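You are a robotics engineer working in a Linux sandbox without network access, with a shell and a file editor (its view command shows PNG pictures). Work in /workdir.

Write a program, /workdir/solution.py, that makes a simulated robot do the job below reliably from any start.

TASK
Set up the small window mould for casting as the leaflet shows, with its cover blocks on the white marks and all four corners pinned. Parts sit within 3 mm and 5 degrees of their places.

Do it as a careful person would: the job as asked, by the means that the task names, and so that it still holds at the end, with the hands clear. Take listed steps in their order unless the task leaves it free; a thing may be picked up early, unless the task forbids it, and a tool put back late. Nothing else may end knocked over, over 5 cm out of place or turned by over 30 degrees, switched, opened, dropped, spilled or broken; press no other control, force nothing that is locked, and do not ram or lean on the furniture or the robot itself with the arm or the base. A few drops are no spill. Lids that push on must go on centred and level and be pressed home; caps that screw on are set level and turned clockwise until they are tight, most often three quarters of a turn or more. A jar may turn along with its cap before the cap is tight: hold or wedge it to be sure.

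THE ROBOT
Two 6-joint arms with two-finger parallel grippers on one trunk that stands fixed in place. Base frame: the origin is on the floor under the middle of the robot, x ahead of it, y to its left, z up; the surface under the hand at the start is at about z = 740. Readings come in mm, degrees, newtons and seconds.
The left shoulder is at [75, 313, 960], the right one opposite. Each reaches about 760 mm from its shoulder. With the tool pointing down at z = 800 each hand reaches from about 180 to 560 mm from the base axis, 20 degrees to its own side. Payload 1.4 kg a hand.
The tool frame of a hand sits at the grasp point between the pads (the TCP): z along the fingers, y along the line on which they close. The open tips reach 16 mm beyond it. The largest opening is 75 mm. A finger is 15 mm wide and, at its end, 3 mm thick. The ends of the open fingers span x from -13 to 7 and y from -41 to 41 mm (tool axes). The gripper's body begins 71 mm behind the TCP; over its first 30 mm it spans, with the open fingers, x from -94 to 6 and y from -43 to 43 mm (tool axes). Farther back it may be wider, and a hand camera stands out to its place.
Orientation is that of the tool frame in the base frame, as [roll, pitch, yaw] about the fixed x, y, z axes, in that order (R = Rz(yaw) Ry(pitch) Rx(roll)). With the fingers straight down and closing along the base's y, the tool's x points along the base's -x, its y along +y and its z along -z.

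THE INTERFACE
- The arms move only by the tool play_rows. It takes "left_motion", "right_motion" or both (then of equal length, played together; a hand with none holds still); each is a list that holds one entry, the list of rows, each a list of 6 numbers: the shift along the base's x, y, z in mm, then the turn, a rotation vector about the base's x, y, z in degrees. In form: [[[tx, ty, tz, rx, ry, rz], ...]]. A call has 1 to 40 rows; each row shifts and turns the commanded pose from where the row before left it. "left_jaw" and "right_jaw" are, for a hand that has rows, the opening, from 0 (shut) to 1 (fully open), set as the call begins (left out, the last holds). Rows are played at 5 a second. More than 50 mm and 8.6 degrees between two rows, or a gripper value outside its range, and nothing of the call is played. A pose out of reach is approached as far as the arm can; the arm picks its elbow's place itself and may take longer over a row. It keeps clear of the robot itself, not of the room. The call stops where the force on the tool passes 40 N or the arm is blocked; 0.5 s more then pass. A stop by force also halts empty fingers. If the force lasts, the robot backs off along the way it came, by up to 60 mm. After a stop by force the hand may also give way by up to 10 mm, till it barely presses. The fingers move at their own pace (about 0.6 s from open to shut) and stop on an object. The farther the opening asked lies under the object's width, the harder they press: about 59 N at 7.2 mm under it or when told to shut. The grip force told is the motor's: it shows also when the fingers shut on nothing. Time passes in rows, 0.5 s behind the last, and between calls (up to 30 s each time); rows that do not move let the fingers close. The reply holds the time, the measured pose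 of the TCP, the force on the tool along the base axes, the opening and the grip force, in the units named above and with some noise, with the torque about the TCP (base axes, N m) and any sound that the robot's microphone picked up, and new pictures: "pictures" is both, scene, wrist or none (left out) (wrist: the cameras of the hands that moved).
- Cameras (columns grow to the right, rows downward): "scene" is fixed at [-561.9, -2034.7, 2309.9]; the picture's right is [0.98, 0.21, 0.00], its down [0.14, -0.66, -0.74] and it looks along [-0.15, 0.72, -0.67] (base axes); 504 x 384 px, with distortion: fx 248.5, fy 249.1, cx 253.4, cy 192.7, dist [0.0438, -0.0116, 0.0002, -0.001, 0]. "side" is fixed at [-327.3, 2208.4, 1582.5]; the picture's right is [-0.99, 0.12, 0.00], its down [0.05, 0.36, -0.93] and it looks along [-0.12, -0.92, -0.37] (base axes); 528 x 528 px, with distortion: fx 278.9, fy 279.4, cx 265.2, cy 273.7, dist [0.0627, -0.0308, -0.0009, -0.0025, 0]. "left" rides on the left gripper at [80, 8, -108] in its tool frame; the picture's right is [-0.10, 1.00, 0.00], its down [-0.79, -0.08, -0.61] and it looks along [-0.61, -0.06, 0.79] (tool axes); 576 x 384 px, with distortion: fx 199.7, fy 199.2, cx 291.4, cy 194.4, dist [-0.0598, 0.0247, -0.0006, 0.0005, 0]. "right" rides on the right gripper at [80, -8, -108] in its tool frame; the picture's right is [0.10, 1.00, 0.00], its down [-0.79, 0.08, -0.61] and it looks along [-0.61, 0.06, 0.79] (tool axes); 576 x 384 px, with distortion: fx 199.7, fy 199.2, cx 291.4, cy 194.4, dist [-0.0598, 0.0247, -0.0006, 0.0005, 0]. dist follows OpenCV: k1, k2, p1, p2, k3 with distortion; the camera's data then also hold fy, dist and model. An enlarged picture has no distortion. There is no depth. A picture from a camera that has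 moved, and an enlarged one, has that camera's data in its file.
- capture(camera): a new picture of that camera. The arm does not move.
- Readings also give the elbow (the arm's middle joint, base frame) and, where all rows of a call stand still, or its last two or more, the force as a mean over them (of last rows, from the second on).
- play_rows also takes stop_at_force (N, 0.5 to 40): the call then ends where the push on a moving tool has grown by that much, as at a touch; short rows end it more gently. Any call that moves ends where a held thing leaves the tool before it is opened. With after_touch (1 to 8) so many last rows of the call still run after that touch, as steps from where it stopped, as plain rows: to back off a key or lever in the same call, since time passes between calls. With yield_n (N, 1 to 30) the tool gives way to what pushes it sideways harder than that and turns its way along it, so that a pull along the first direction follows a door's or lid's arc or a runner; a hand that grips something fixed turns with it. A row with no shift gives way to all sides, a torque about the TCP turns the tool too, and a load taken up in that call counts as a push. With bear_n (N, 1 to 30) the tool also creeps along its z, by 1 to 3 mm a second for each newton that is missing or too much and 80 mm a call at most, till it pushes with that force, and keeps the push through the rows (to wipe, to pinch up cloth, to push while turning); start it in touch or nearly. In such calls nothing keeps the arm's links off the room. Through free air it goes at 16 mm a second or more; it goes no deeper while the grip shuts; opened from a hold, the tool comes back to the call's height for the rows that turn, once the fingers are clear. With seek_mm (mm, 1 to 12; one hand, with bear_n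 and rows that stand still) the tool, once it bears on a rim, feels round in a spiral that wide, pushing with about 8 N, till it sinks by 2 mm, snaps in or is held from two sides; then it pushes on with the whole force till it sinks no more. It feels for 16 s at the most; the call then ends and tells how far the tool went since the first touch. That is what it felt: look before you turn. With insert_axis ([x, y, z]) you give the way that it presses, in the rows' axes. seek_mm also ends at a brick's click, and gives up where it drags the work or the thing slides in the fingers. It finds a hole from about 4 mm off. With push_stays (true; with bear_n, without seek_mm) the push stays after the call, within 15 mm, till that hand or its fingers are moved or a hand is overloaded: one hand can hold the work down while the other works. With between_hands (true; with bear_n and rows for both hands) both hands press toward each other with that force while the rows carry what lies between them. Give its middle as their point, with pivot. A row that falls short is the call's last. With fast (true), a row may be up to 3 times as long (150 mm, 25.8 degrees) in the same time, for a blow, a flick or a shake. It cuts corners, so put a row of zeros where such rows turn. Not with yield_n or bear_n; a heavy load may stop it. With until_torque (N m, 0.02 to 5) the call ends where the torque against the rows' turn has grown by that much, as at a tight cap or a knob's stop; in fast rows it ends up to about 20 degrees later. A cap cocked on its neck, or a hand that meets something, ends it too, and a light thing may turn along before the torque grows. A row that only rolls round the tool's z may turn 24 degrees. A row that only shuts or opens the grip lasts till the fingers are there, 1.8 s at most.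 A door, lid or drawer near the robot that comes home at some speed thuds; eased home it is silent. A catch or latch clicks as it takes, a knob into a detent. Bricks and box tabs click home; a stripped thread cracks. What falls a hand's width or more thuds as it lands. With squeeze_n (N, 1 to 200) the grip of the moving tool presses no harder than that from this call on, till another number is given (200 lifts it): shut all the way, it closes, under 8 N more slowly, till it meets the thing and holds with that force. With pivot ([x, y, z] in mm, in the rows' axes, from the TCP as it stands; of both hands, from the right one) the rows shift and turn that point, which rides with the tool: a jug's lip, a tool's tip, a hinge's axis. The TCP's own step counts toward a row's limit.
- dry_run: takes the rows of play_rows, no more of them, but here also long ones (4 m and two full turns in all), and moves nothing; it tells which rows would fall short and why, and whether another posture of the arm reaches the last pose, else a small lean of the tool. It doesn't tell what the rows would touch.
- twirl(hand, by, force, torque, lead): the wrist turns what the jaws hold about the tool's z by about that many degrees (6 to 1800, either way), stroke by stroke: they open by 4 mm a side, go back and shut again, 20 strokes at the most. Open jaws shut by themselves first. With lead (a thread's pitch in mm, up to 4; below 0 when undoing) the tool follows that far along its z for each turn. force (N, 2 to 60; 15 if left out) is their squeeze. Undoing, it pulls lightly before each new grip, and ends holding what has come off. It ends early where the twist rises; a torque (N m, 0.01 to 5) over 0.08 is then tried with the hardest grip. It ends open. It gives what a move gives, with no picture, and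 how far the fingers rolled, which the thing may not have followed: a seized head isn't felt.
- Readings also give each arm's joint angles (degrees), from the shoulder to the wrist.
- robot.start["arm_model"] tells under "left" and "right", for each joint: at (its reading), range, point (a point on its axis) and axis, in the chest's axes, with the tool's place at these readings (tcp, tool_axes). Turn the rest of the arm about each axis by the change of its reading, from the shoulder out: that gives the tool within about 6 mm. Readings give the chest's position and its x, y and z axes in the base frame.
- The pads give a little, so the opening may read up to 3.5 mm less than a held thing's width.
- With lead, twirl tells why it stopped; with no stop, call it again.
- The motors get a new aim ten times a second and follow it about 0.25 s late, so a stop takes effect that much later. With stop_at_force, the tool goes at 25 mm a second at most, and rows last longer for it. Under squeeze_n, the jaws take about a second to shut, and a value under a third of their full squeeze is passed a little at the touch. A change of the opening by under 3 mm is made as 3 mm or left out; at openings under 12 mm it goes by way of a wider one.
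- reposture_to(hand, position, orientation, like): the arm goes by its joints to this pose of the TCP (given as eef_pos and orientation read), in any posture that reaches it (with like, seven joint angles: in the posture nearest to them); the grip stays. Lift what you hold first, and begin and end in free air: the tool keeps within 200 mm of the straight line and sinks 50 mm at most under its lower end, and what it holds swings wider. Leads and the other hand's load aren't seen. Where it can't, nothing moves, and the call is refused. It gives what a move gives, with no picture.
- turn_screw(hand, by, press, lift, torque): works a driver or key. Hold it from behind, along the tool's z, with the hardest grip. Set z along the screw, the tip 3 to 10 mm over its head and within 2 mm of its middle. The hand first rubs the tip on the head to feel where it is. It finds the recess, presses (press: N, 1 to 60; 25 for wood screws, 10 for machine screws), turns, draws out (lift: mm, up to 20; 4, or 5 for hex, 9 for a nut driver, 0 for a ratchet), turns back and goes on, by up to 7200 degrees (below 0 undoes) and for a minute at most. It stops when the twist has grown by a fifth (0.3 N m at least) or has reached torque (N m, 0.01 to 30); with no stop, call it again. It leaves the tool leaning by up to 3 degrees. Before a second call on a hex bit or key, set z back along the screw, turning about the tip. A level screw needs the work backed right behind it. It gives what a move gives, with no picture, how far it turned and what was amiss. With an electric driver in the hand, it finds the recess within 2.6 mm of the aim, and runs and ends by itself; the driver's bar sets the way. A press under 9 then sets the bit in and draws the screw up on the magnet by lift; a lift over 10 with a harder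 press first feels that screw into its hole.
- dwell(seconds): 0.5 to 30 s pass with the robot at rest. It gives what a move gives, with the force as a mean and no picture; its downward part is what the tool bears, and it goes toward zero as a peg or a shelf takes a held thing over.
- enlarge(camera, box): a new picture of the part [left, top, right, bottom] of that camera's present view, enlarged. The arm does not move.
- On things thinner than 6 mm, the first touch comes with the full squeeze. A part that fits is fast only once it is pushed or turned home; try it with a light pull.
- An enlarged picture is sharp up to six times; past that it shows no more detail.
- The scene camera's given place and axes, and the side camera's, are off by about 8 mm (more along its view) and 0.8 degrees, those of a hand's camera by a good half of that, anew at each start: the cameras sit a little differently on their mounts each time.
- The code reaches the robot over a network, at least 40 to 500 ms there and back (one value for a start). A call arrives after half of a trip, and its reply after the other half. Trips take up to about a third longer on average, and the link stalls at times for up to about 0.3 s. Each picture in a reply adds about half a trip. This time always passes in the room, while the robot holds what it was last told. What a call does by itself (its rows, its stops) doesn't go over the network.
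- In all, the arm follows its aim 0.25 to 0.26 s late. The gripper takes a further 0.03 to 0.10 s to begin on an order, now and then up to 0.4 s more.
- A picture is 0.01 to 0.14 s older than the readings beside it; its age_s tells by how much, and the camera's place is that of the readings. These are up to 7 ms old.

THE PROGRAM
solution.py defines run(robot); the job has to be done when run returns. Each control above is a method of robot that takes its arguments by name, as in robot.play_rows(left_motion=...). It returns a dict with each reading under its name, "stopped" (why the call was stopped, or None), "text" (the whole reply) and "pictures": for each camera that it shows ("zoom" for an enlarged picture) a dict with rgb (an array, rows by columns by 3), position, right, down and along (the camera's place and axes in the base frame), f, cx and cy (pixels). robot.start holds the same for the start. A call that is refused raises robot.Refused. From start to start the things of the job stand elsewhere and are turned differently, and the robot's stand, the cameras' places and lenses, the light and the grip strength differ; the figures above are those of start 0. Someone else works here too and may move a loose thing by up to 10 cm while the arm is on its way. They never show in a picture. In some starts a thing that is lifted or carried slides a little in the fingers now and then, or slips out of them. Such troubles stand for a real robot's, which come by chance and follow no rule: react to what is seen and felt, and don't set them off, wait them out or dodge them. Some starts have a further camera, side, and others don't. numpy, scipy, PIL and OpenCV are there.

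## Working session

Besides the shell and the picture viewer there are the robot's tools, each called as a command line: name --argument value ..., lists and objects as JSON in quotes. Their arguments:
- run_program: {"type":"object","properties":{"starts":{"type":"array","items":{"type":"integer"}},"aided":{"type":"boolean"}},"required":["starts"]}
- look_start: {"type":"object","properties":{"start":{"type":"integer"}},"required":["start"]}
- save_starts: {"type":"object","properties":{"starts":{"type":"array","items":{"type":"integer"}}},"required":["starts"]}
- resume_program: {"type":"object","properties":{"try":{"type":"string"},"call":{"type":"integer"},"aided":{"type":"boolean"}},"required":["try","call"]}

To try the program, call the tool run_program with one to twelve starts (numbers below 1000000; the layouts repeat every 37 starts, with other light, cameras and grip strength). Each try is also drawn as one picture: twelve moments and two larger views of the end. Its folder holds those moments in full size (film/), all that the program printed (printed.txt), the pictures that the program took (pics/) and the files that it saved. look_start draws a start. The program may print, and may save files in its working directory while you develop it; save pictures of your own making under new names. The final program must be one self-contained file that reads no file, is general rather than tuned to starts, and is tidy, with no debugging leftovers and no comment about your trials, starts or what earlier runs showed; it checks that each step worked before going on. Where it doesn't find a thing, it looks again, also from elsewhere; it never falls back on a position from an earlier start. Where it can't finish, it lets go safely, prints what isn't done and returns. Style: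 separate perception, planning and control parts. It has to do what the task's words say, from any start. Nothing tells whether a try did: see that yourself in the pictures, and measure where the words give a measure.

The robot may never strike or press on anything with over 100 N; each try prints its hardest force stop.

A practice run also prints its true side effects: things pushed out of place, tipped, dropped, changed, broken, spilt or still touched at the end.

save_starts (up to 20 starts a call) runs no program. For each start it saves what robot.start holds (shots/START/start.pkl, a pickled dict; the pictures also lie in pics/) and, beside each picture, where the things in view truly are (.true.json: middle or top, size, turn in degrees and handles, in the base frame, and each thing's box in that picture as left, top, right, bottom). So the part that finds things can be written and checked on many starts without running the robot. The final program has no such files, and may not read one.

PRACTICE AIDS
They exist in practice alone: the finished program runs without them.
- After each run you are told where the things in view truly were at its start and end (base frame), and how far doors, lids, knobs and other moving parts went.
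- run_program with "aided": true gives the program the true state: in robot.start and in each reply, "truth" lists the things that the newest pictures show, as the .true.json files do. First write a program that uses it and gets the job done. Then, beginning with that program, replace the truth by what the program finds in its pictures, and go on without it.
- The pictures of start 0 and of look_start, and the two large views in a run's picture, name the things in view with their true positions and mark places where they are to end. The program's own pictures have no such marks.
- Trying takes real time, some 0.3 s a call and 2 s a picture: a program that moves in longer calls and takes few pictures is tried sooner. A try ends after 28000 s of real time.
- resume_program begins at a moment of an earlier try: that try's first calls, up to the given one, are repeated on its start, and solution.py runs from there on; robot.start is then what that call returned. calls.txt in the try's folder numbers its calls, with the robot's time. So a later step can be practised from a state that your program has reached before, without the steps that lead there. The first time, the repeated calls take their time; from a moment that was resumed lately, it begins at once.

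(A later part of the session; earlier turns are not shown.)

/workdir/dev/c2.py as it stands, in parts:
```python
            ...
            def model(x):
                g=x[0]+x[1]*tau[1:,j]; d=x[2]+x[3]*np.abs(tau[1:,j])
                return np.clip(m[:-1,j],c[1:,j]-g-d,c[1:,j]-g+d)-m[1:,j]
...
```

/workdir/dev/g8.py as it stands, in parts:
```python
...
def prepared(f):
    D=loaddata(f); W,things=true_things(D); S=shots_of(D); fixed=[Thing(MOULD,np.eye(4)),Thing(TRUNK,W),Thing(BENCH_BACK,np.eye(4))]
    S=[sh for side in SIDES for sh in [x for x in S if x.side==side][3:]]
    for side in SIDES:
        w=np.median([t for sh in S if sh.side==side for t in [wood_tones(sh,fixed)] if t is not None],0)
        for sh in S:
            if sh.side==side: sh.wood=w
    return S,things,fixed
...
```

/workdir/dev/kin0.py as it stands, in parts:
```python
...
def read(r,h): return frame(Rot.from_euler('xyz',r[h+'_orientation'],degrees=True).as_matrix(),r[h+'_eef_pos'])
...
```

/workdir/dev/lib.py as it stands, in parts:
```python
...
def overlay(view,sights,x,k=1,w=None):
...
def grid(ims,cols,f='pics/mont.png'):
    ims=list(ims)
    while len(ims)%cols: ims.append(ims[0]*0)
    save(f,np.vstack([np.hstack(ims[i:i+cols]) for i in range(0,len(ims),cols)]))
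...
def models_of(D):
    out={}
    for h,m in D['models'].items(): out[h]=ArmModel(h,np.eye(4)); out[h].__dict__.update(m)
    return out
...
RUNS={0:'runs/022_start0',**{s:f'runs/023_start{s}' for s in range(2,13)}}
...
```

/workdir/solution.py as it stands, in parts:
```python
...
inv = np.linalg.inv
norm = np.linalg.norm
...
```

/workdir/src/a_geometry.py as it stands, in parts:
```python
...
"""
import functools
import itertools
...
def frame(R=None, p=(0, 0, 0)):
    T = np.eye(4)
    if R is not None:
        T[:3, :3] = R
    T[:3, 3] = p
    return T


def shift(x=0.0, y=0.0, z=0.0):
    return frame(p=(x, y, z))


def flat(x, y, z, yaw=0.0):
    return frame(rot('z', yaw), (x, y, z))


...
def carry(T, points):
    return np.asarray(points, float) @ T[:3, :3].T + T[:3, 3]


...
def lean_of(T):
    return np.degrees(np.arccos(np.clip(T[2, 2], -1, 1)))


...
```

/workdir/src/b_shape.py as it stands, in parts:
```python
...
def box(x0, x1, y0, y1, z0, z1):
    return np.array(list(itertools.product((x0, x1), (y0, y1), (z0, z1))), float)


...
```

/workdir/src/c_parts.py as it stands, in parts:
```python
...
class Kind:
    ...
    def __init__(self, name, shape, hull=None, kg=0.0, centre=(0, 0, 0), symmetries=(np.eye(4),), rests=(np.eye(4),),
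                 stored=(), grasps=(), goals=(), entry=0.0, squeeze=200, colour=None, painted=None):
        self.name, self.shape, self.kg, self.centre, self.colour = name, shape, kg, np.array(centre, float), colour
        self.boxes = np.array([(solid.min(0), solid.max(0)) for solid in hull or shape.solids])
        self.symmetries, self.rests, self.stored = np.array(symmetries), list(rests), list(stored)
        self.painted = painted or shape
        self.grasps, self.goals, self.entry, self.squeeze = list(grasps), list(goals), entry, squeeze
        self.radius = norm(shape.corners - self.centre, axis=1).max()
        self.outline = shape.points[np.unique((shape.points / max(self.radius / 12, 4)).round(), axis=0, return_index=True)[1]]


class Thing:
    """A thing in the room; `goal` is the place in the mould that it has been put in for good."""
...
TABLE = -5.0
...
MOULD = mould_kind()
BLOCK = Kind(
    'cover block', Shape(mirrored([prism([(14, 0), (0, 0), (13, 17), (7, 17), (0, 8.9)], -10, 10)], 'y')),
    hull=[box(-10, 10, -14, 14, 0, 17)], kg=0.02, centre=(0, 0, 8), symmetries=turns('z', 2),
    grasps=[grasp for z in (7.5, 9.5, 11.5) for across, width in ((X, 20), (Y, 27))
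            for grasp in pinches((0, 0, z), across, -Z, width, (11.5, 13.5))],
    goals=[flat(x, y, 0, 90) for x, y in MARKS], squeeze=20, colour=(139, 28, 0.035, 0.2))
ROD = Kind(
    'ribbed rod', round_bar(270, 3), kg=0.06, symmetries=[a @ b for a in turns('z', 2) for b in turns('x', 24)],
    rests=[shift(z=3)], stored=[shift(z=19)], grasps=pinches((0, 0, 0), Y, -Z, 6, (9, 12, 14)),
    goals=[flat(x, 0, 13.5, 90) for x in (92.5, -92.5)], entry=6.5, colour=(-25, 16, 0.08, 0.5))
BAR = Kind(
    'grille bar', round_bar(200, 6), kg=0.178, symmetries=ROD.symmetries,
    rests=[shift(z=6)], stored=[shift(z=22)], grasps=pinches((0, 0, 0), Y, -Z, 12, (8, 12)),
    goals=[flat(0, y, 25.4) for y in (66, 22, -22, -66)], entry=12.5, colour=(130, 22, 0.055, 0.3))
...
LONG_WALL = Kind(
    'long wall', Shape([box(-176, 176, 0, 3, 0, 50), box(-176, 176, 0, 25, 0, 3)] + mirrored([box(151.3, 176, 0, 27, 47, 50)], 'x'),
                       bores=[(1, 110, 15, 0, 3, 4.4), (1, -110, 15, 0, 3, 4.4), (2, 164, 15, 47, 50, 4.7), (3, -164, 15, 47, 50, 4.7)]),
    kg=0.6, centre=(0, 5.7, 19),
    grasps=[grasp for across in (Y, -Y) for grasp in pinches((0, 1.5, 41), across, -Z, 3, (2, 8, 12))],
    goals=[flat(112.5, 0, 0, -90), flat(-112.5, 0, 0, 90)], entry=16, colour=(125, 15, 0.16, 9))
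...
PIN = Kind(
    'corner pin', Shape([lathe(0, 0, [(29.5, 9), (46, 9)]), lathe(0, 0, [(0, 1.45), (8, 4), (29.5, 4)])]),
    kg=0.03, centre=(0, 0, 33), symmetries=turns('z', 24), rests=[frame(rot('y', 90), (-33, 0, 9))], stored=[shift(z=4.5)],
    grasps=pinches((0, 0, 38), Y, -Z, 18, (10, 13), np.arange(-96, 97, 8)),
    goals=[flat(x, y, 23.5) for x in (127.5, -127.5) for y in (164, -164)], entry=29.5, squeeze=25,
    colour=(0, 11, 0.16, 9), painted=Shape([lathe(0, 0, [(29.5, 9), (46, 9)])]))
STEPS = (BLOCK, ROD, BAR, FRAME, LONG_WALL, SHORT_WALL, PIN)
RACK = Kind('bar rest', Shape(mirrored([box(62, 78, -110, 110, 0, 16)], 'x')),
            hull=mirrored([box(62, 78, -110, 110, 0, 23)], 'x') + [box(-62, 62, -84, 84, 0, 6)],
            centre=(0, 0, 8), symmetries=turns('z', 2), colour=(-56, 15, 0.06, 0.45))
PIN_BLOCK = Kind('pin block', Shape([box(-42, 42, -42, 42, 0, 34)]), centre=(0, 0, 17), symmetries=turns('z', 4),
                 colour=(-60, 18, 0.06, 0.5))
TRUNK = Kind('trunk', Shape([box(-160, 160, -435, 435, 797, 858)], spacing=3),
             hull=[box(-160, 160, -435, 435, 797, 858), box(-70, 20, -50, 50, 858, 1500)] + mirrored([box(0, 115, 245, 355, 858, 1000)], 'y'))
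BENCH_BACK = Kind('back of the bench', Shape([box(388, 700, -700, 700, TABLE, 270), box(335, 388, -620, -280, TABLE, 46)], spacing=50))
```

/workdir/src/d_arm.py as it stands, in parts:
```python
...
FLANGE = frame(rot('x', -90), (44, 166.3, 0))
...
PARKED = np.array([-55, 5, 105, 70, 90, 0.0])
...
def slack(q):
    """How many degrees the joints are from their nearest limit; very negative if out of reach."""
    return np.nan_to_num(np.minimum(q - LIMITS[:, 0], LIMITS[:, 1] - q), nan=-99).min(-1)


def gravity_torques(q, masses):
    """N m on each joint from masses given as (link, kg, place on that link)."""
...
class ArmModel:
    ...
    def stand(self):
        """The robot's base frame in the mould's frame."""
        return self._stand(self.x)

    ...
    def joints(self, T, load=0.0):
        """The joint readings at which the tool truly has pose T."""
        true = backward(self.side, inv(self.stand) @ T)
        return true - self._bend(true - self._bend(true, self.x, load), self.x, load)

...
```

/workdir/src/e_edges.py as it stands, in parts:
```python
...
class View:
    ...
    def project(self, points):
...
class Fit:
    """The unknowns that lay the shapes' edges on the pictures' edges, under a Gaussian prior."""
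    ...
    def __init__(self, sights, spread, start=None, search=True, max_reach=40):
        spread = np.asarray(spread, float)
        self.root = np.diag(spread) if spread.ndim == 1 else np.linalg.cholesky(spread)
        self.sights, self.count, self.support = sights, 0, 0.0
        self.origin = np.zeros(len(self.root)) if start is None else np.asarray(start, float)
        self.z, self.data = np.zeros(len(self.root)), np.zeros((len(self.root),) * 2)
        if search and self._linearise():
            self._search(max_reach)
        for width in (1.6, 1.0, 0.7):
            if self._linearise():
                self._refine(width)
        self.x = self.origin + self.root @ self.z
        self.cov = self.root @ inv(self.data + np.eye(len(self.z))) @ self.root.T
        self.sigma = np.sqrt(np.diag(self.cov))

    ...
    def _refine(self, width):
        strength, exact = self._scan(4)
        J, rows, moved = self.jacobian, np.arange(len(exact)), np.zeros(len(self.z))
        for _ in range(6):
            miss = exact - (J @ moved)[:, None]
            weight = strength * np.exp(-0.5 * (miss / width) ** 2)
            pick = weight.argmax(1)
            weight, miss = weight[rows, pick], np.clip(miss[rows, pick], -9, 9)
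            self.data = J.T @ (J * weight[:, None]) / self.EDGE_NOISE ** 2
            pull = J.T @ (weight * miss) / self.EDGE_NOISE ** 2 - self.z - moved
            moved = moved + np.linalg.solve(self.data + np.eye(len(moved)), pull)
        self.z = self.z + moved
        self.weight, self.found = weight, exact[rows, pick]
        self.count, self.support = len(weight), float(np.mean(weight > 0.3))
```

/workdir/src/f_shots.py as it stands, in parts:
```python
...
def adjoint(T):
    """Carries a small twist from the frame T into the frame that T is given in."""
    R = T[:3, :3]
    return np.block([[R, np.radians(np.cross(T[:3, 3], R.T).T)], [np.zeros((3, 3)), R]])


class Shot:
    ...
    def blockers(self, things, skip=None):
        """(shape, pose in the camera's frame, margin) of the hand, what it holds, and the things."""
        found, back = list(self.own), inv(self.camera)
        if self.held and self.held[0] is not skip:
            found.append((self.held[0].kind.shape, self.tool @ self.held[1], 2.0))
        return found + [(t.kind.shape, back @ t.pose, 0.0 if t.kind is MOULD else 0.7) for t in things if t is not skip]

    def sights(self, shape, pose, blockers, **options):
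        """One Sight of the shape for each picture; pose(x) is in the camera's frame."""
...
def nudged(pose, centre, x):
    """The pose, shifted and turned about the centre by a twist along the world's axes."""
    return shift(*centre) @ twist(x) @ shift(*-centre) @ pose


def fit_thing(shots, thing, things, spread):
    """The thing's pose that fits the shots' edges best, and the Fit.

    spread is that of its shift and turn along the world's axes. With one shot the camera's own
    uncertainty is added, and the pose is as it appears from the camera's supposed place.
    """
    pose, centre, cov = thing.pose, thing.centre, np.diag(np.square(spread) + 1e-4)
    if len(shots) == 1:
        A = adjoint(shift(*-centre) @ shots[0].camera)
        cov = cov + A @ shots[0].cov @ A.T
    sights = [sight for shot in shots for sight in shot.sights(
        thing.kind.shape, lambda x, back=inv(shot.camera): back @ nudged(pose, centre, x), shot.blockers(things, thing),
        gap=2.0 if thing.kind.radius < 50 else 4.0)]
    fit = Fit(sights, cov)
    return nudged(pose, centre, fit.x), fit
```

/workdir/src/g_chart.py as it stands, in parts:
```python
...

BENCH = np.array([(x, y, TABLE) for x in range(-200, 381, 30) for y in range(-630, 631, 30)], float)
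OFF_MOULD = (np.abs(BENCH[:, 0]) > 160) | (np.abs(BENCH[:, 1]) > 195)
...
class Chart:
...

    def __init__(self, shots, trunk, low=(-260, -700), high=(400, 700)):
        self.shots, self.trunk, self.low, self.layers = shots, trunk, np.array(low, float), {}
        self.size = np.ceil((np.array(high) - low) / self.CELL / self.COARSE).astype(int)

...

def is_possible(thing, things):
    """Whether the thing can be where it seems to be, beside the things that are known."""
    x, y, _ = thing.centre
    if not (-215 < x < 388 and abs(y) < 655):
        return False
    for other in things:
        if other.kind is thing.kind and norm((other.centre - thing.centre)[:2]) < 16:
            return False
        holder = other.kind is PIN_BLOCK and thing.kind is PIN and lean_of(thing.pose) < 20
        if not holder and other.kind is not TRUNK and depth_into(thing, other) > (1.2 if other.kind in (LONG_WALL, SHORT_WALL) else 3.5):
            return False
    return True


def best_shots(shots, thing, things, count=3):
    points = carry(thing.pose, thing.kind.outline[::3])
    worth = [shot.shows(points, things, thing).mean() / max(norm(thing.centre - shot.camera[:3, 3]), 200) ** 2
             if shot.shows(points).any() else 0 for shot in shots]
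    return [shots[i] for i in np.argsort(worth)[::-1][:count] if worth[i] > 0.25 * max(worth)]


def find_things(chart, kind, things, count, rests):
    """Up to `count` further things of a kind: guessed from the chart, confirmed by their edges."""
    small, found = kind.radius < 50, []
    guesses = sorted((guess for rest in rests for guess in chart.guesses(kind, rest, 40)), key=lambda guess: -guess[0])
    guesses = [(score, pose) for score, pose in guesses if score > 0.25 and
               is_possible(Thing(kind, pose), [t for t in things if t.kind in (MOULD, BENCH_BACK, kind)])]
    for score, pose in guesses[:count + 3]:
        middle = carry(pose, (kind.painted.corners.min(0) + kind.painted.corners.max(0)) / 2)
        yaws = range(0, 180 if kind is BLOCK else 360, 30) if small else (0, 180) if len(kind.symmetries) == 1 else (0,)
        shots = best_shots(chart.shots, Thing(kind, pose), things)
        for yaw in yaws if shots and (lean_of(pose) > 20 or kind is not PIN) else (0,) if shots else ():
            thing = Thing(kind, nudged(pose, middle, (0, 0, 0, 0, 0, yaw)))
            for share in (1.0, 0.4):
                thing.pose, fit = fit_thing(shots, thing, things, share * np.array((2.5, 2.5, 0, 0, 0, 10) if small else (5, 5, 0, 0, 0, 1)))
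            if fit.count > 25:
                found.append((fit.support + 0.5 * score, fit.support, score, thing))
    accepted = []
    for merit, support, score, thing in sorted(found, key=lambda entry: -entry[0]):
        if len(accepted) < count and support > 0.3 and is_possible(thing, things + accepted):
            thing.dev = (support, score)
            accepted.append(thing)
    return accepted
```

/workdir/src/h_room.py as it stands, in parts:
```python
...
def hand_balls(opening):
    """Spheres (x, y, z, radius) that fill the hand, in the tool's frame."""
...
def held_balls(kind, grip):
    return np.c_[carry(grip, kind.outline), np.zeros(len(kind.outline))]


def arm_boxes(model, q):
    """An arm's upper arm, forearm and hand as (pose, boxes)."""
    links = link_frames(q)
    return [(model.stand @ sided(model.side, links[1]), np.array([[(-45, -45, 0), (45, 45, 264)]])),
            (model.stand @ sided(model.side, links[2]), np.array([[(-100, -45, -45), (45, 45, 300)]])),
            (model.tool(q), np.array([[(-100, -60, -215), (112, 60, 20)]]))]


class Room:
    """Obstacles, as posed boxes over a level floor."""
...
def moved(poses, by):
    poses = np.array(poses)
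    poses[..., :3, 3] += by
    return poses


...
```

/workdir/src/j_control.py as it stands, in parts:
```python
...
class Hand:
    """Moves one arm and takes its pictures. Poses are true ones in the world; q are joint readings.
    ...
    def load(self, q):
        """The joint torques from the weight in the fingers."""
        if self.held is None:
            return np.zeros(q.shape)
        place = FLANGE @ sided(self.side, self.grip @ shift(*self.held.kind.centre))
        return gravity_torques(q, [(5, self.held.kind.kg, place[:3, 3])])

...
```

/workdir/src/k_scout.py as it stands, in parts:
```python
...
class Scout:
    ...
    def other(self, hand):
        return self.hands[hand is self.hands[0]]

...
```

```bash
cd /workdir; cat dev/lib.py dev/hooks.py dev/x1.py dev/g8.py dev/g9.py dev/mk.py dev/v1.py
```

```text
import glob,os,pickle,json,time,sys
_root=os.path.dirname(os.path.dirname(os.path.abspath(__file__)))
for _f in sorted(glob.glob(_root+'/src/*.py')): exec(compile(open(_f).read(),_f,'exec'))
np.set_printoptions(precision=2,suppress=True,linewidth=170)
def loadpic(f):
    d=json.load(open(f.replace('.png','.json')))
    for k in ('position','right','down','along'): d[k]=np.array(d[k])
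    d['rgb']=cv2.imread(f)[:,:,::-1].copy()
    return d
def given(p):
    U,_,V=np.linalg.svd(np.c_[p['right'],p['down'],p['along']]); return frame(U@V,p['position'])
def save(f,rgb): cv2.imwrite(f,np.ascontiguousarray(rgb[:,:,::-1]))
def overlay(view,sights,x,k=1,w=None):
    im=cv2.resize(view.rgb,None,fx=k,fy=k,interpolation=cv2.INTER_CUBIC); n=0
    for s in sights:
        if s.view is not view: continue
        if not s.choose(x): continue
        st,ex=s.scan(4); good=(st*np.exp(-.5*(ex/.7)**2)).max(1)>.3
        for u,g in zip(s.pixels,good):
            a,b=np.rint((u+.5)*k-.5).astype(int); im[b:b+(2 if k>1 else 1),a:a+(2 if k>1 else 1)]=(0,255,0) if g else (255,0,0)
    return im
def grid(ims,cols,f='pics/mont.png'):
    ims=list(ims)
    while len(ims)%cols: ims.append(ims[0]*0)
    save(f,np.vstack([np.hstack(ims[i:i+cols]) for i in range(0,len(ims),cols)]))
def fit_geometry(builder,P,fixed,obs,widths=(2.5,2,1.5,1,1,.8),prior=1.5,blockers=lambda o:[],verbose=True):
    """obs: list of dict(views=[View], rel=pose in camera)."""
    P=dict(P); names=[k for k in P if k not in fixed]
    for width in widths:
        B=Shape(*builder(P)); V0=B.corners; dV=[]
        for k in names:
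            Q=dict(P);Q[k]+=.01; dV.append((corners_of(*builder(Q))-V0)/.01)
        dV=np.array(dV); dP=dV[:,B.ends[:,0]]*(1-B.fraction)[None,:,None]+dV[:,B.ends[:,1]]*B.fraction[None,:,None]
        H=np.eye(len(names))/prior**2; g=np.zeros(len(names)); keep=[]; sup=[]; rs=[]
        for o in obs:
            Js=[];Ks=[];ws=[];ms=[]
            for v in o['views']:
                s=Sight(v,B,lambda x:o['rel']@twist(x),blockers(o))
                if not s.choose(np.zeros(6)): continue
                J=np.stack([s.offsets(.001*c)/.001 for c in np.eye(6)],1)
                K=np.stack([((v.project(carry(o['rel'],B.points[s.index]+.01*d[s.index]))-s.pixels)*s.normal).sum(1)/.01 for d in dP],1)
                st,ex=s.scan(int(3*width)+2); w=st*np.exp(-.5*(ex/width)**2); k=w.argmax(1); r=np.arange(len(k))
                Js.append(J);Ks.append(K);ws.append(w[r,k]);ms.append(np.clip(ex[r,k],-20,20))
            if not Js: continue
            J,K,w,m=np.vstack(Js),np.vstack(Ks),np.hstack(ws),np.hstack(ms)
            A=inv(J.T@(J*w[:,None])+np.eye(6)*.1); Bm=J.T@(K*w[:,None]); b=J.T@(w*m)
            H+=K.T@(K*w[:,None])-Bm.T@A@Bm; g+=K.T@(w*m)-Bm.T@A@b; keep.append((o,A,Bm,b)); sup.append(np.mean(w>.3)); rs.append(np.sqrt((w*m*m).sum()/w.sum()))
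        d=np.linalg.solve(H,g)*1.3
        for k,x in zip(names,d): P[k]+=x
        for o,A,Bm,b in keep: o['rel']=o['rel']@twist(A@(b*1.3-Bm@d))
        if verbose: print('w',width,'sup',np.mean(sup).round(3),'rms',np.mean(rs).round(3),'maxstep',np.abs(d).max().round(2))
    sg=np.sqrt(np.diag(inv(H)))
    print(', '.join(f'{k}={P[k]:.2f}'+(f'(±{s:.2f})' if s>.1 else '') for k,s in zip(names,sg)))
    return P
def survey(s):
    D=pickle.load(open(f'runs/010_start{s}/data.pkl','rb'))
    for d in D:
        for p in d['pics']: p['rgb']=cv2.imdecode(p['rgb'],1)
    return D
SURVEYED=[0,1,3,5,8,10,12,15,16,20,30,34]
def loadrun(f):
    D=pickle.load(open(f,'rb'))
    for d in D:
        for p in d['pics']: p['rgb']=cv2.imdecode(p['rgb'],1)
    return D

def corners_of(S,O=(),bores=()): return np.vstack(list(S)+list(O)+[ring(x,y,z,r) for _,x,y,*e,r in bores for z in e])
def loaddata(f):
    D=pickle.load(open(f+'/data.pkl','rb'))
    for d in D['shots']:
        for p in d['pics']: p['rgb']=cv2.imdecode(p['rgb'],1)
    return D
def reshot(d,camera=None):
    return Shot(d['pics'],d.get('camera',d['camera0']) if camera is None else camera,d.get('cov',d['cov0']),d['seat'],d['opening'])
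def triangulate(rays):
    A=sum(np.eye(3)-np.outer(d,d) for o,d in rays); b=sum((np.eye(3)-np.outer(d,d))@o for o,d in rays); return np.linalg.solve(A,b)
def truth_of(D):
    out={}
    for d in D['shots']:
        for t in d['truth'] or []: out[t['name'],tuple(np.round(t['centre'][:2]))]=t
    return list(out.values())
NAMES={'cover block':BLOCK,'ribbed rod':ROD,'short grille bar':BAR,'core frame':FRAME,'long mould wall':LONG_WALL,'short mould wall':SHORT_WALL,'corner pin':PIN,'bar rest':RACK,'pin block':PIN_BLOCK}
def models_of(D):
    out={}
    for h,m in D['models'].items(): out[h]=ArmModel(h,np.eye(4)); out[h].__dict__.update(m)
    return out
def true_things(D):
    T=truth_of(D); b=[t for t in T if t['name']=='mould pallet']; out=[]
    if b: W=inv(flat(*b[0]['centre'][:2],745,b[0]['yaw']+90))
    else:
        p=np.mean([inv(m.stand)[:2,3] for m in models_of(D).values()],0); W=inv(flat(*(np.round((p-(20,0))/50)*50+(30,0)),745))
    for t in T:
        k=NAMES.get(t['name'])
        if k is None: continue
        x,y,z=t['centre']; a=t['yaw']
        if k is PIN: P=flat(x,y,z,a+270)@frame(rot('y',90))@shift(0,0,-23) if t['tilt']>45 else flat(x,y,z-23,a)
        elif k in(ROD,BAR): P=flat(x,y,z,a)
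        elif k is RACK: P=flat(x,y,740,a+90)
        else: P=flat(x,y,740,a)@shift(0,{LONG_WALL:-13.5,SHORT_WALL:-13}.get(k,0),0)
        out.append(Thing(k,W@P))
    return W,out
RUNS={0:'runs/022_start0',**{s:f'runs/023_start{s}' for s in range(2,13)}}
def shots_of(D):
    Ms=models_of(D); out=[]
    for d in D['shots']:
        sh=reshot(d,d['camera'] if d.get('fixed') else Ms[d['side']].camera(d['q'])); sh.n=d['n']; sh.side=d['side']
        if not d.get('fixed'): sh.cov=Ms[d['side']].camera_spread(d['q'])
        out.append(sh)
    return out
import pickle,contextlib,time,traceback
np.set_printoptions(precision=2,suppress=True,linewidth=170)
DATA=[]; TRUTH=[]
def pack(p): return {k:(cv2.imencode('.png',v)[1] if k=='rgb' else v) for k,v in p.items()}
class Spy:
    def __init__(s,r): s.r=r; s.start=r.start; s.Refused=r.Refused; s.n=0; s.t=0; s.pics=[]; s.truth=r.start.get('truth')
    def __getattr__(s,name):
        def call(**k):
            out=getattr(s.r,name)(**k); s.n+=1; s.t=out.get('t',s.t)
            if out.get('stopped'): print('STOP',s.n,out['text'][:400])
            if k.get('pictures'): s.pics=[]; s.truth=out.get('truth'); TRUTH.append((s.n,s.truth))
            s.pics+=list((out.get('pictures') or {}).values()); s.last=out
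            return out
        return call
_shoot=Hand.shoot
def shoot(self,focus=()):
    shot=_shoot(self,focus); shot.n=self.robot.n
    shot.rec=dict(n=self.robot.n,side=self.side,q=self.q,opening=self.opening,pics=[pack(p) for p in self.robot.pics],truth=self.robot.truth,camera0=shot.camera,cov0=shot.cov,seat=self.model.seat,
                  held=self.held and (self.held.kind.name,self.grip),things=[(t.kind.name,t.pose,t.goal is not None) for t in JOB[0].things])
    DATA.append(shot.rec); return shot
Hand.shoot=shoot
JOB=[None]
_init=Scout.__init__
def init(self,robot): JOB[0]=self; _init(self,robot)
Scout.__init__=init
_look=Scout.look
def look(self,hand,focus=()):
    shot=_look(self,hand,focus); shot.rec.update(camera=shot.camera,cov=shot.cov,fixed=shot.fixed)
    if shot.fixed: print(f'  look {shot.n} {hand.side} fixed',untwist(inv(shot.rec['camera0'])@shot.camera),'sig0',np.sqrt(np.diag(shot.rec['cov0'])).round(1),'sig',np.sqrt(np.diag(shot.cov)))
    else: print(f'  look {shot.n} {hand.side} free')
    return shot
Scout.look=look
_run=globals().get('run')
def run(robot):
    t0=time.process_time(); spy=Spy(robot)
    with open('log.txt','w',buffering=1) as f, contextlib.redirect_stdout(f):
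        try: (globals().get('experiment') or _run)(spy)
        except Exception: traceback.print_exc(file=f)
        finally:
            J=JOB[0]; print('calls',spy.n,'t',spy.t,'cpu',round(time.process_time()-t0))
            pickle.dump(dict(shots=DATA,models={h.side:h.model.__dict__ for h in J.hands},things=[(t.kind.name,t.pose,t.goal is not None) for t in J.things]),open('data.pkl','wb'))
    print(''.join(open('log.txt').readlines()[-2:]))
def experiment(robot):
    J=Scout(robot); J.start_up()
    cells=np.array([(x,y,TABLE) for x in range(-200,381,30) for y in range(-630,631,30)],float)
    for hand in J.hands[::-1]:
        s=1 if hand.side=='left' else -1
        wanted=(s*cells[:,1]>-40)*~((np.abs(cells[:,0])<150)&(np.abs(cells[:,1])<185))*1.0
        for shot in J.sweep(hand,cells,wanted,8): print('left over',wanted.sum().round(1),hand.tool[:3,3])
import sys; sys.path.insert(0,'dev')
from lib import *
def prepared(f):
    D=loaddata(f); W,things=true_things(D); S=shots_of(D); fixed=[Thing(MOULD,np.eye(4)),Thing(TRUNK,W),Thing(BENCH_BACK,np.eye(4))]
    S=[sh for side in SIDES for sh in [x for x in S if x.side==side][3:]]
    for side in SIDES:
        w=np.median([t for sh in S if sh.side==side for t in [wood_tones(sh,fixed)] if t is not None],0)
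        for sh in S:
            if sh.side==side: sh.wood=w
    return S,things,fixed
if __name__=='__main__':
    S,things,fixed=prepared(RUNS[int(sys.argv[1])]); C=Chart(S,fixed[1]); ims=[]
    for k in (None,)+STEPS+(RACK,PIN_BLOCK):
        t=time.time()
        if k is None: L=C.layer(None,TABLE)
        else:
            G=C.guesses(k,shift(z=TABLE)@(k.stored if k in(ROD,BAR) else k.rests)[0],7); L=list(C.layers.values())[-1]
            tr=[x for x in things if x.kind is k]
            print(k.name,len(tr),round(time.time()-t,1),[f'{sc:.2f}:{min([norm(carry(P,k.centre)-x.centre) for x in tr]+[999]):.0f}' for sc,P in G])
        im=np.dstack([L*255]*3).astype(np.uint8); cv2.putText(im,k.name if k else 'wood',(5,20),0,.6,(255,255,0),1); ims.append(im)
    grid(ims,3)
from g8 import *
def err(t,tr):
    if not tr: return 999,0
    x=min(tr,key=lambda x:norm(x.centre-t.centre)); d=norm(x.centre-t.centre)
    a=min(norm(rotvec((inv(x.pose@S)@t.pose)[:3,:3])) for S in t.kind.symmetries)
    return d,a
for s in map(int,sys.argv[1:]):
    S,truth,things=prepared(RUNS[s]); C=Chart(S,things[1]); t0=time.time(); line=f'{s}:'
    for k in (LONG_WALL,SHORT_WALL,FRAME,PIN_BLOCK,BAR,ROD,RACK,PIN,BLOCK):
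        n=len(k.goals) or 1; tr=[x for x in truth if x.kind is k]
        rests=k.stored if k in(ROD,BAR) else k.rests+k.stored
        F=find_things(C,k,things,n+(k in(BLOCK,PIN)),[shift(z=TABLE)@r for r in rests]); things+=F[:n]
        line+=f' {k.name.split()[-1]}'+('!' if len(F)<n else '')+'['+' '.join('%.0f/%.0f'%(100*t.dev[0],100*t.dev[1])+(':%.0f,%.0f'%err(t,tr) if max(err(t,tr)[0]/2,err(t,tr)[1]/8)>1 else '') for t in F)+']'
    print(line,round(time.time()-t0),flush=True)
    pickle.dump(([(t.kind.name,t.pose) for t in things]),open(f'dev/found{s}.pkl','wb'))
# builds solution.py = src (+ dev add-ons given as arguments)
import sys,glob
src=''.join(open(f).read() for f in sorted(glob.glob('src/*.py')))
for f in sys.argv[1:]: src+='\n'+open(f).read()
compile(src,'solution.py','exec'); open('solution.py','w').write(src); print('built',src.count('\n'),'lines')
import sys; sys.path.insert(0,'dev')
from lib import *
D=loaddata(sys.argv[1]); S=D['shots'][int(sys.argv[2]):int(sys.argv[3])]
ims=[]
for d in S:
    im=d['pics'][0]['rgb'][:290].copy(); cv2.putText(im,str(d['n']),(5,280),0,.8,(255,255,0),2); ims.append(cv2.resize(im,None,fx=.62,fy=.62,interpolation=cv2.INTER_AREA))
grid(ims,5)
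```

```bash
cd /workdir; export OMP_NUM_THREADS=1; python dev/v1.py runs/023_start5 20 35; ls runs | tail -15; ls runs/023_start5; python - <<'E'
import sys; sys.path.insert(0,'dev')
from lib import *
L=pickle.load(open('dev/layouts.pkl','rb'))
print(type(L), list(L)[:3] if isinstance(L,dict) else L[0])
E
```

```text
021_start0
021_start8
022_start0
023_start1
023_start10
023_start11
023_start12
023_start2
023_start3
023_start4
023_start5
023_start6
023_start7
023_start8
023_start9
calls.txt
data.pkl
film
film.png
log.txt
pics
printed.txt
solution.py
<class 'dict'> [0, 1, 2]
```

View /workdir/pics/mont.png

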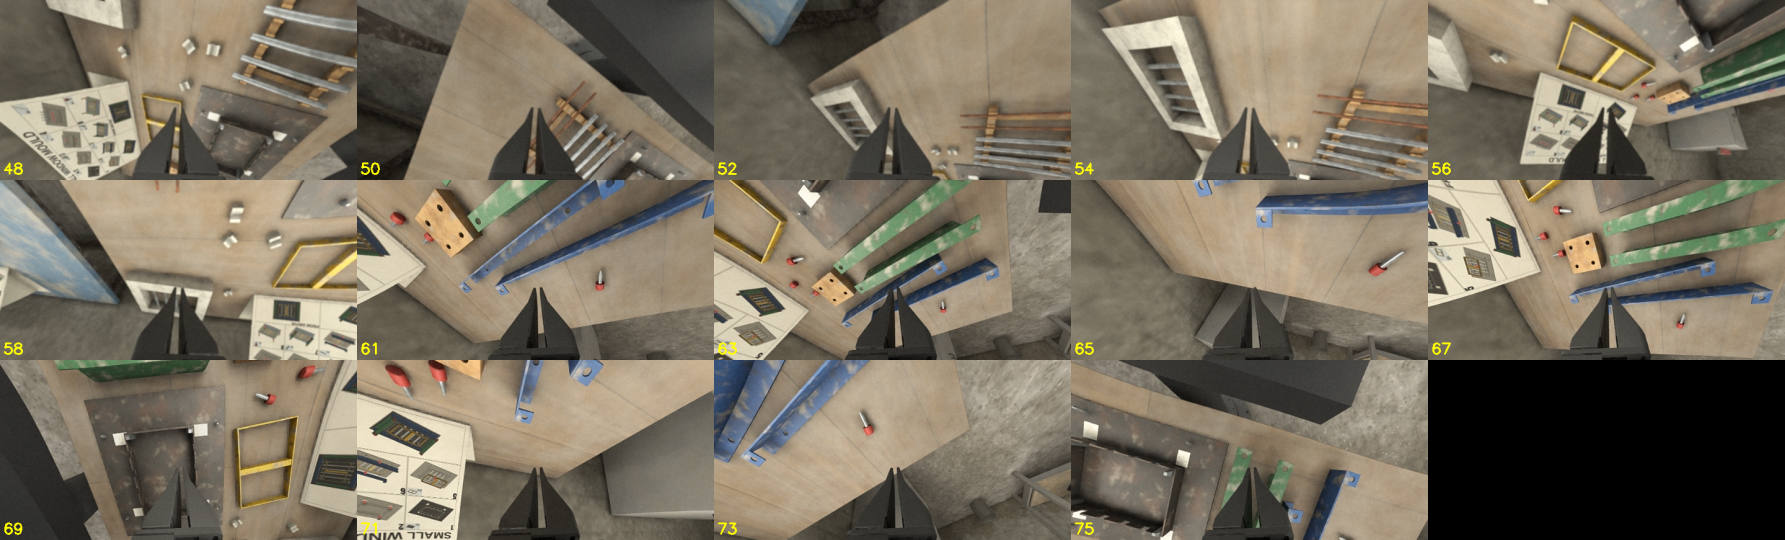

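```bash
cd /workdir; export OMP_NUM_THREADS=1; python - <<'E'
import re
def sub(f,a,b):
    s=open(f).read(); assert s.count(a)==1,(f,a,s.count(a)); open(f,'w').write(s.replace(a,b))
sub('src/e_edges.py',"self.sights, self.count, self.support = sights, 0, 0.0","self.sights, self.count, self.support, self.score = sights, 0, 0.0, 0.0")
sub('src/e_edges.py',"        self.weight, self.found = weight, exact[rows, pick]\n        self.count, self.support = len(weight), float(np.mean(weight > 0.3))",
"        self.count, self.support, self.score = len(weight), np.mean(weight > 0.3), np.sum(np.minimum(weight, 0.6) - 0.2)")
sub('src/c_parts.py',"box(388, 700, -700, 700, TABLE, 270), box(335, 388, -620, -280, TABLE, 46)]","box(388, 700, -175, 700, TABLE, 270), box(335, 700, -620, -280, TABLE, 46)]")
sub('src/c_parts.py',"        self.radius = norm(shape.corners - self.centre, axis=1).max()\n","        self.radius = norm(shape.corners - self.centre, axis=1).max()\n        self.small = self.radius < 50\n")
s=open('src/f_shots.py').read()
s=s[:s.index('def fit_thing(')]+'''def spread_of(sigmas, axes=np.eye(3)):
    """The covariance of a twist along the world's axes, from standard deviations along other axes."""
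    root = np.kron(np.eye(2), axes) * (np.array(sigmas) + 0.01)
    return root @ root.T


def fit_thing(shots, thing, things, cov):
    """The Fit of a twist about the thing's centre that lays it on the shots' edges."""
    pose, centre = thing.pose, thing.centre
    return Fit([sight for shot in shots for sight in shot.sights(
        thing.kind.shape, lambda x, back=inv(shot.camera): back @ nudged(pose, centre, x), shot.blockers(things, thing),
        gap=2.0 if thing.kind.small else 3.0)], cov)


def best_fit(shots, thing, things, cov, twists):
    """Gives the thing the pose that explains the most edges, setting out from each of the twists."""
    start, middle, tried = thing.pose, carry(thing.pose, thing.kind.middle), []
    for x in twists:
        thing.pose = nudged(start, middle, x)
        for share in (1.0, 0.16):
            fit = fit_thing(shots, thing, things, share * cov)
            thing.pose = nudged(thing.pose, thing.centre, fit.x)
        tried.append((fit, thing.pose))
    fit, thing.pose = max(tried, key=lambda entry: entry[0].score)
    return fit


def turns_and_slides(thing):
    """The twists that a rough sighting of a resting thing leaves open."""
    if thing.kind.small:
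        return [(0, 0, 0, 0, 0, yaw) for yaw in range(0, 180 if thing.kind is BLOCK else 360, 30)]
    slides = (0, -10, 10, -20, 20) if thing.kind in (ROD, BAR, LONG_WALL) else (0,)
    flips = (0, 180) if len(thing.kind.symmetries) == 1 else (0,)
    return [(*thing.pose[:3, 0] * slide, 0, 0, flip) for slide in slides for flip in flips]


def measure(shot, thing, things, cov):
    """Corrects the thing's pose, whose covariance is cov, and the camera's by the edges of one shot.

    What the picture shows of their relative pose is shared out by how uncertain each is.
    Returns the Fit and the thing's new covariance.
    """
    centre = thing.centre
    A = adjoint(shift(*-centre) @ shot.camera)
    both = cov + A @ shot.cov @ A.T
    fit, gain = fit_thing([shot], thing, things, both), cov @ inv(both)
    seen, thing.pose = nudged(thing.pose, centre, fit.x), nudged(thing.pose, centre, gain @ fit.x)
    shot.camera = thing.pose @ inv(seen) @ shot.camera
    return fit, cov - gain @ cov + gain @ fit.cov @ gain.T

'''
open('src/f_shots.py','w').write(s)
sub('src/c_parts.py',"        self.painted = painted or shape\n","        self.painted = painted or shape\n        self.middle = (self.painted.corners.min(0) + self.painted.corners.max(0)) / 2\n")
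s=open('src/g_chart.py').read()
s=s[:s.index('def find_things(')]+'''def find_things(chart, kind, things, count, rests):
    """Up to `count` further things of a kind: guessed from the chart, confirmed by their edges."""
    guesses = sorted((guess for rest in rests for guess in chart.guesses(kind, rest, 40)), key=lambda guess: -guess[0])
    fixtures, found = [t for t in things if t.kind in (MOULD, BENCH_BACK, PIN_BLOCK, kind)], []
    guesses = [(score, Thing(kind, pose)) for score, pose in guesses if score > 0.25]
    for score, thing in [guess for guess in guesses if is_possible(guess[1], fixtures)][:count + 3]:
        shots = best_shots(chart.shots, thing, things)
        if shots:
            cov = spread_of((2.5, 2.5, 0, 0, 0, 10) if kind.small else (5, 5, 0, 0, 0, 1))
            fit = best_fit(shots, thing, things, cov, turns_and_slides(thing)[:1 if is_standing_pin(thing) else None])
            if fit.count > 25 and fit.support > 0.35:
                found.append((fit.support + 0.5 * score, thing))
                thing.dev = (fit.support, score)
    accepted = []
    for merit, thing in sorted(found, key=lambda entry: -entry[0]):
        if len(accepted) < count and merit > (0.9 if kind.small else 0.7) and is_possible(thing, things + accepted):
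            accepted.append(thing)
    return accepted
'''
s=s.replace('''def is_possible(thing, things):''','''def is_standing_pin(thing):
    return thing.kind is PIN and lean_of(thing.pose) < 20


def is_possible(thing, things):''')
s=s.replace('''    if not (-215 < x < 388 and abs(y) < 655):
        return False
''','''    if not (-215 < x < 430 and abs(y) < 655):
        return False
    if is_standing_pin(thing) and not any(t.kind is PIN_BLOCK and norm((t.centre - thing.centre)[:2]) < 45 for t in things):
        return False
''').replace("holder = other.kind is PIN_BLOCK and thing.kind is PIN and lean_of(thing.pose) < 20","holder = other.kind is PIN_BLOCK and is_standing_pin(thing)")
s=s.replace("low=(-260, -700), high=(400, 700)","low=(-240, -660), high=(440, 660)").replace("for x in range(-200, 381, 30)","for x in range(-200, 401, 30)")
open('src/g_chart.py','w').write(s)
E
(python dev/g9.py 0 2 3 4 5 6 > /tmp/g9a.txt 2>&1 &  python dev/g9.py 7 8 9 10 11 12 > /tmp/g9b.txt 2>&1 & ) ; sleep 5; cat /tmp/g9a.txt
```

```text
(no output)
```

```bash
cd /workdir; export OMP_NUM_THREADS=1; cat > src/i_plan.py <<'E'

# ============================================================================ planning: grasps and moves

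Move = collections.namedtuple('Move', 'risk hand thing grasp width start end entry goal')
Move.__doc__ = """A hand takes a thing from pose start to pose end; grasp is the tool's pose in the thing's frame."""

LEAD = 35.0         # the empty hand comes and goes this far along its fingers
HOVER = 12.0        # a held thing is measured this high above where it first meets the mould
JAW_PLAY = 9.0      # the least by which the open jaws are wider than the thing
MOVE_RISK = 3.0     # what any move counts, on the scale of the risks below


@functools.cache
def usable_grasps(kind):
    """Poses, widths and costs of the grasps in which the hand clears the thing itself."""
    itself = Room([(np.eye(4), kind.boxes)], floor=-1e3)
    good = [grasp for grasp in kind.grasps if itself.gaps(grasp[0][None], hand_balls(grasp[1] + JAW_PLAY))[0] > 2]
    return tuple(np.array(column) for column in zip(*good))


def grasp_risks(hand, room, kind, pose, entry, chosen=True):
    """For each grasp, the risk of using it on a thing that rests at this pose, and the best of the thing's symmetries."""
    grasps, widths, _ = usable_grasps(kind)
    tools = pose @ kind.symmetries[:, None] @ grasps
    risks = np.full(tools.shape[:2], np.inf)
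    index = np.nonzero((tools[..., 2, 2] < -0.35) & chosen)
    tools = tools[index]
    stops = np.array([tools, tools @ shift(z=-LEAD), moved(tools, (entry + HOVER) * Z)])
    qs = hand.model.joints(stops)
    sag = gravity_torques(qs, [(5, kind.kg, FLANGE[:3, 3])]) / hand.STIFFNESS
    spare, gaps = np.minimum(slack(qs), slack(qs - sag) + 1).min(0), np.zeros(len(tools))
    for width in np.unique(widths):
        some = np.flatnonzero((spare > 1.5) & (widths[index[1]] == width))
        for poses in stops[:, some] if len(some) else ():
            gaps[some] += np.exp(-np.maximum(room.gaps(poses, hand_balls(width + JAW_PLAY), cap=12), 0) / 1.8)
    risk = 4 * gaps + 3 * np.exp(-np.maximum(spare, 0) / 3) + 1 + tools[:, 2, 2]
    risks[index] = np.where((spare > 1.5) & (gaps < 0.65), risk, np.inf)
    return risks.min(0), risks.argmin(0)


class Stand:
    """A pose in which a thing rests or could rest, with the risks of all grasps of both hands there."""

    def __init__(self, rooms, kind, pose, entry, goal=None, chosen=(True, True)):
        self.hands, self.pose, self.entry, self.goal = list(rooms), pose, entry, goal
        found = [grasp_risks(hand, rooms[hand], kind, pose, entry, some) for hand, some in zip(rooms, chosen)]
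        self.risks, self.symmetry = (np.array(column) for column in zip(*found))

    def shortlist(self, count=14):
        """For each hand, which grasps are among the best."""
        return np.isfinite(self.risks) & (self.risks <= np.sort(self.risks, axis=1)[:, :count][:, -1:])

    def move_to(self, end, thing):
        """The least risky Move from here to another Stand."""
        kind = thing.kind
        grasps, widths, costs = usable_grasps(kind)
        risks = MOVE_RISK + self.risks + end.risks + costs
        h, g = np.unravel_index(np.argmin(risks), risks.shape)
        start, finish = (stand.pose @ kind.symmetries[stand.symmetry[h, g]] for stand in (self, end))
        return Move(risks[h, g], self.hands[h], thing, grasps[g], widths[g], start, finish, end.entry, end.goal)


def free_places(kind, room, is_bare, rng, count):
    """Random poses in which a thing could be set down on the bench or on the mould's plate."""
    size = 40 * count
    places = np.c_[rng.uniform((-190, -520), (370, 520), (size, 2)), np.zeros(size)]
    yaws = np.where(rng.uniform(size=size) < 0.5, rng.uniform(0, 360, size), 90 * rng.integers(4, size=size))
    rest = shift(*-carry(kind.rests[0], kind.centre)[:2]) @ kind.rests[0]
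    poses = np.array([flat(*place, yaw) @ rest for place, yaw in zip(places, yaws)])
    feet = (poses[:, :2, :3] @ kind.outline.T + poses[:, :2, 3:]).transpose(0, 2, 1)
    on_plate = (np.abs(feet) < (146, 181)).all((1, 2))
    poses[~on_plate, 2, 3] += TABLE
    free = room.gaps(moved(poses, 12 * Z), held_balls(kind, np.eye(4)), cap=13) > 11.5
    return poses[free & (on_plate | (is_bare(feet).mean(1) > 0.8))][:count]


def entry_of(thing):
    """How far a thing has to rise to come clear of what it rests in."""
    if is_standing_pin(thing):
        return PIN.entry
    in_mould = any(norm(thing.centre - carry(goal, thing.kind.centre)) < 20 for goal in thing.kind.goals)
    return thing.kind.entry if in_mould else 6.0


def plan_move(things, goals, rooms_for, is_bare, rng):
    """The next Move towards filling the goals with these things of one kind, or None.

    The goal that is the hardest to fill comes first. Where no single grasp suits both ends, the
    thing is first set down at a place from which it can be taken anew, by either hand.
    """
    kind, moves = things[0].kind, [[] for _ in goals]
    rooms = {thing: rooms_for(thing) for thing in things}
    starts = {thing: Stand(rooms[thing], kind, thing.pose, entry_of(thing)) for thing in things}
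    ends = {thing: [Stand(rooms[thing], kind, goal, kind.entry, goal) for goal in goals] for thing in things}
    moves = [min((starts[t].move_to(ends[t][i], t) for t in things), key=risk_of) for i in range(len(goals))]
    i = max(range(len(goals)), key=lambda i: moves[i].risk)
    best, least = moves[i], moves[i].risk
    if least < 2 * MOVE_RISK + 2:
        return best
    thing = min(things, key=lambda t: starts[t].risks.min() + ends[t][i].risks.min())
    start, end, room = starts[thing], ends[thing][i], next(iter(rooms[thing].values()))
    chosen = start.shortlist() | end.shortlist()
    spots = [(goal, kind.entry) for goal in goals if goal is not goals[i] and kind in (ROD, BAR)]
    for n, (pose, entry) in enumerate(spots + [(pose, 0.0) for pose in free_places(kind, room, is_bare, rng, 400)]):
        via = Stand(rooms[thing], kind, pose, entry, chosen=chosen)
        first = start.move_to(via, thing)
        risk = first.risk + via.move_to(end, thing).risk + norm(pose[:2, 3]) / 400 + (n >= len(spots))
        if risk < least:
            best, least = first, risk
        if least < 2 * MOVE_RISK + 4 + n / 40:
            break
    return best if np.isfinite(least) else None


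def risk_of(move):
    return move.risk
E
sed -i 's/^import functools/import collections\nimport functools/' src/a_geometry.py
cat > dev/p1.py <<'E'
import sys; sys.path.insert(0,'dev')
from lib import *
KINDS={k.name:k for k in STEPS+(RACK,PIN_BLOCK,MOULD,TRUNK,BENCH_BACK)}
class FakeHand:
    STIFFNESS=Hand.STIFFNESS
    def __init__(s,m): s.model=m; s.side=m.side
def simulate(things,hands,verbose=True):
    rng=np.random.default_rng(0); out=[]
    def rooms_for(thing):
        return {h:Room([(t.pose,t.kind.boxes) for t in things if t is not thing]+arm_boxes(hands[h is hands[0]].model,PARKED)) for h in hands}
    for k in STEPS:
        line=k.name.split()[0][:5]+':'; t0=time.time()
        for _ in range(12):
            goals=[g for g in k.goals if not any(t.goal is g for t in things)]; loose=[t for t in things if t.kind is k and t.goal is None]
            if not goals or not loose: break
            m=plan_move(loose,goals,rooms_for,lambda f:np.ones(f.shape[:2]),rng)
            if m is None:
                R=rooms_for(loose[0]); 
                line+=' FAIL['+' '.join('%.0f,%.0f:%.1f'%(*t.centre[:2],Stand(rooms_for(t),k,t.pose,entry_of(t)).risks.min()) for t in loose)+' goals '+' '.join('%.1f'%Stand(R,k,g,k.entry).risks.min() for g in goals)+']'
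                for t,g in zip(loose,goals): t.pose=g; t.goal=g
                break
            lean=lambda T:180-lean_of(T@m.grasp)
            line+=f' {m.hand.side[0]}{m.risk:.1f}({lean(m.start):.0f},{lean(m.end):.0f})'+('' if m.goal is not None else '>%.0f,%.0f'%tuple(m.end[:2,3]))
            m.thing.pose=m.end; m.thing.goal=m.goal
        out.append(line+(f' {time.time()-t0:.0f}s' if time.time()-t0>5 else ''))
    return out
if __name__=='__main__':
  print({k.name:(len(usable_grasps(k)[0]),len(k.grasps)) for k in STEPS})
  for s in map(int,sys.argv[1:]):
    D=pickle.load(open(RUNS[s]+'/data.pkl','rb')); hands=[FakeHand(m) for m in models_of(D).values()]
    things=[Thing(KINDS[n],P) for n,P in pickle.load(open(f'dev/found{s}.pkl','rb'))]
    print(s,'base',inv(things[1].pose)[:2,3].round()); print('   '+'\n   '.join(simulate(things,hands)),flush=True)
E
sleep 420; cat /tmp/g9a.txt /tmp/g9b.txt
```

```text
0: wall[89/60 76/66] wall[95/61 83/61] frame[80/64] block[89/58] bar[73/90 72/89 69/89 65/89] rod[93/78 88/78] rest[81/58] pin[81/85 72/85 59/84:2,4 58/85:3,1] block[78/94:2,1 80/86 63/90 61/92] 92
2: wall[86/61 73/72] wall[91/61 79/57:9,179] frame[78/62:3,0] block[89/66:999,0] bar[68/88 65/90 61/89 59/88] rod![91/71] rest[67/57:999,0] pin[73/86 67/78:425,160 59/89:207,25 60/83:467,120] block[93/87 85/89 81/88 72/91] 93
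3: wall[91/67 89/59] wall[82/66 68/66:10,180] frame[81/57] block[91/48:999,0] bar[53/90 52/91:2,1 51/89:3,1 51/89:3,0] rod[76/78 74/78] rest[64/58:999,0] pin[82/73:79,94 73/89:109,94 68/88 72/80] block[87/85 81/87 75/89 64/91 60/67:206,14] 89
4: wall[74/65:3,0 70/61] wall[87/67:10,180 80/62:9,180] frame[82/58] block[79/63:2,1] bar[62/87 63/83 58/87 58/86:10,0] rod[98/75 82/74] rest[76/57] pin[83/94:4,4 82/90:2,0 78/92:3,1 74/88] block[89/93 88/89 87/90 84/89] 90
5: wall[85/67 76/67] wall[67/68:11,180 60/63:11,180] frame[80/61] block[90/70:999,0] bar[68/88:10,1 64/87 60/87 59/86:2,0] rod[92/74 82/77] rest[75/57:999,0] pin[78/85 65/85 62/74:4,0 54/87:66,0] block[78/86 78/85 60/87 63/78:5,0] 94
7: wall[91/62 90/56] wall[95/56 75/58] frame[70/62:2,1] block[84/70] bar[66/90 66/83 59/86 59/79] rod[81/69 75/66] rest[65/52:5,0] pin[81/84:3,0 77/92:4,5 78/84 73/90:2,11] block[87/90 83/87 79/88 60/95:3,1] 95
8: wall[94/63 81/55] wall[63/62:9,180 64/57] frame[79/58] block[80/67] bar[79/87:18,0 71/87:14,0 68/89 51/90] rod[90/75 83/81:2,0] rest[55/60] pin[75/92 74/85 72/81 71/74:2,11] block[81/91 77/92 72/95 65/93] 84
9: wall[92/69 60/61] wall[87/67:10,180 81/63] frame[72/62] block[78/57] bar[72/87 68/84 66/85 61/88:6,0] rod[91/68 81/70] rest[72/60] pin[71/95 67/89 67/89:2,2 66/88:2,1] block[82/94 80/89:3,0 74/86:4,1 63/87] 94
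10: wall[82/65 77/60:3,0] wall[95/64 82/58] frame[85/61] block[52/67:2,1] bar[68/88:13,1 71/75:279,21 58/89 58/88:3,0] rod[97/74:2,0 92/76:2,0] rest[53/51:3,0] pin[70/86:3,2 66/89 65/84:2,1 61/84] block[86/91 79/90 67/88 65/90] 83
11: wall[90/62 78/55] wall[91/62:2,0 80/66:11,180] frame[71/62:2,0] block[80/52] bar[63/89:270,9 64/86:2,1 61/86 60/87:2,1] rod[96/78 85/79] rest[69/58] pin[73/87 75/80 66/87:2,4 66/84] block[76/96 81/79:3,0 72/93 73/83] 92
```

```bash
cd /workdir; export OMP_NUM_THREADS=1; cat > dev/g10.py <<'E'
from g8 import *
from p1 import KINDS
s=int(sys.argv[1]); S,truth,_=prepared(RUNS[s]); things=[Thing(KINDS[n],P) for n,P in pickle.load(open(f'dev/found{s}.pkl','rb'))]
kind=KINDS[sys.argv[2]]; ims=[]
for t in [t for t in things if t.kind is kind][:2]:
    x=min([x for x in truth if x.kind is kind],key=lambda x:norm(x.centre-t.centre)); t.pose=x.pose; shots=best_shots(S,t,things)
    for tw in ((0,0,0,0,0,0),(0,0,0,0,0,180)):
        t.pose=x.pose; fit=best_fit(shots,t,things,spread_of((2,2,0,0,0,.5)),[tw]); print(tw[5],fit.count,round(fit.support,2),round(fit.score,1),t.centre-x.centre)
        for sh in shots:
            f=fit_thing([sh],t,things,spread_of((1,1,1,.1,.1,.1))); print('    ',sh.n,f.count,round(f.support,2),round(f.score,1),f.x[:3])
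            im=overlay(sh.views[0],f.sights,f.x,2); c=sh.views[0].project(carry(inv(sh.camera),t.centre))*2; c=np.clip(c,(280,150),(1152-280,768-150)).astype(int)
            ims.append(im[c[1]-150:c[1]+150,c[0]-280:c[0]+280])
grid(ims,3)
E
python dev/g10.py 4 'short wall'; cat /tmp/g9a.txt /tmp/g9b.txt | grep -E '^(6|12)'
```

```text
0 750 0.91 238.9 [ 0.85 -1.09 -0.  ]
     75 357 0.93 120.9 [-0.43  0.13 -0.74]
     13 186 0.89 58.0 [ 0.51 -0.11 -1.66]
     65 203 0.95 73.9 [-0.28 -0.19 -1.49]
180 820 0.86 254.5 [ 1.59  9.4  -0.  ]
     75 426 0.91 141.7 [-0.59  0.21 -1.57]
     13 219 0.91 72.1 [ 0.43 -0.08 -1.78]
     65 172 0.87 54.3 [-0.5  -0.16 -1.19]
0 848 0.73 206.0 [-1.32 -1.68 -0.  ]
     63 325 0.99 126.6 [ 0.94  0.21 -0.63]
     61 251 0.97 94.4 [ 1.24 -0.25 -1.74]
     67 264 0.93 88.9 [ 0.5   2.15 -2.17]
180 834 0.8 224.0 [-1.87  8.79 -0.  ]
     63 393 0.98 151.2 [ 0.97  0.14 -0.56]
     61 213 0.94 75.8 [ 1.32 -0.35 -1.86]
     67 226 0.94 80.2 [ 0.87  1.88 -2.46]
```

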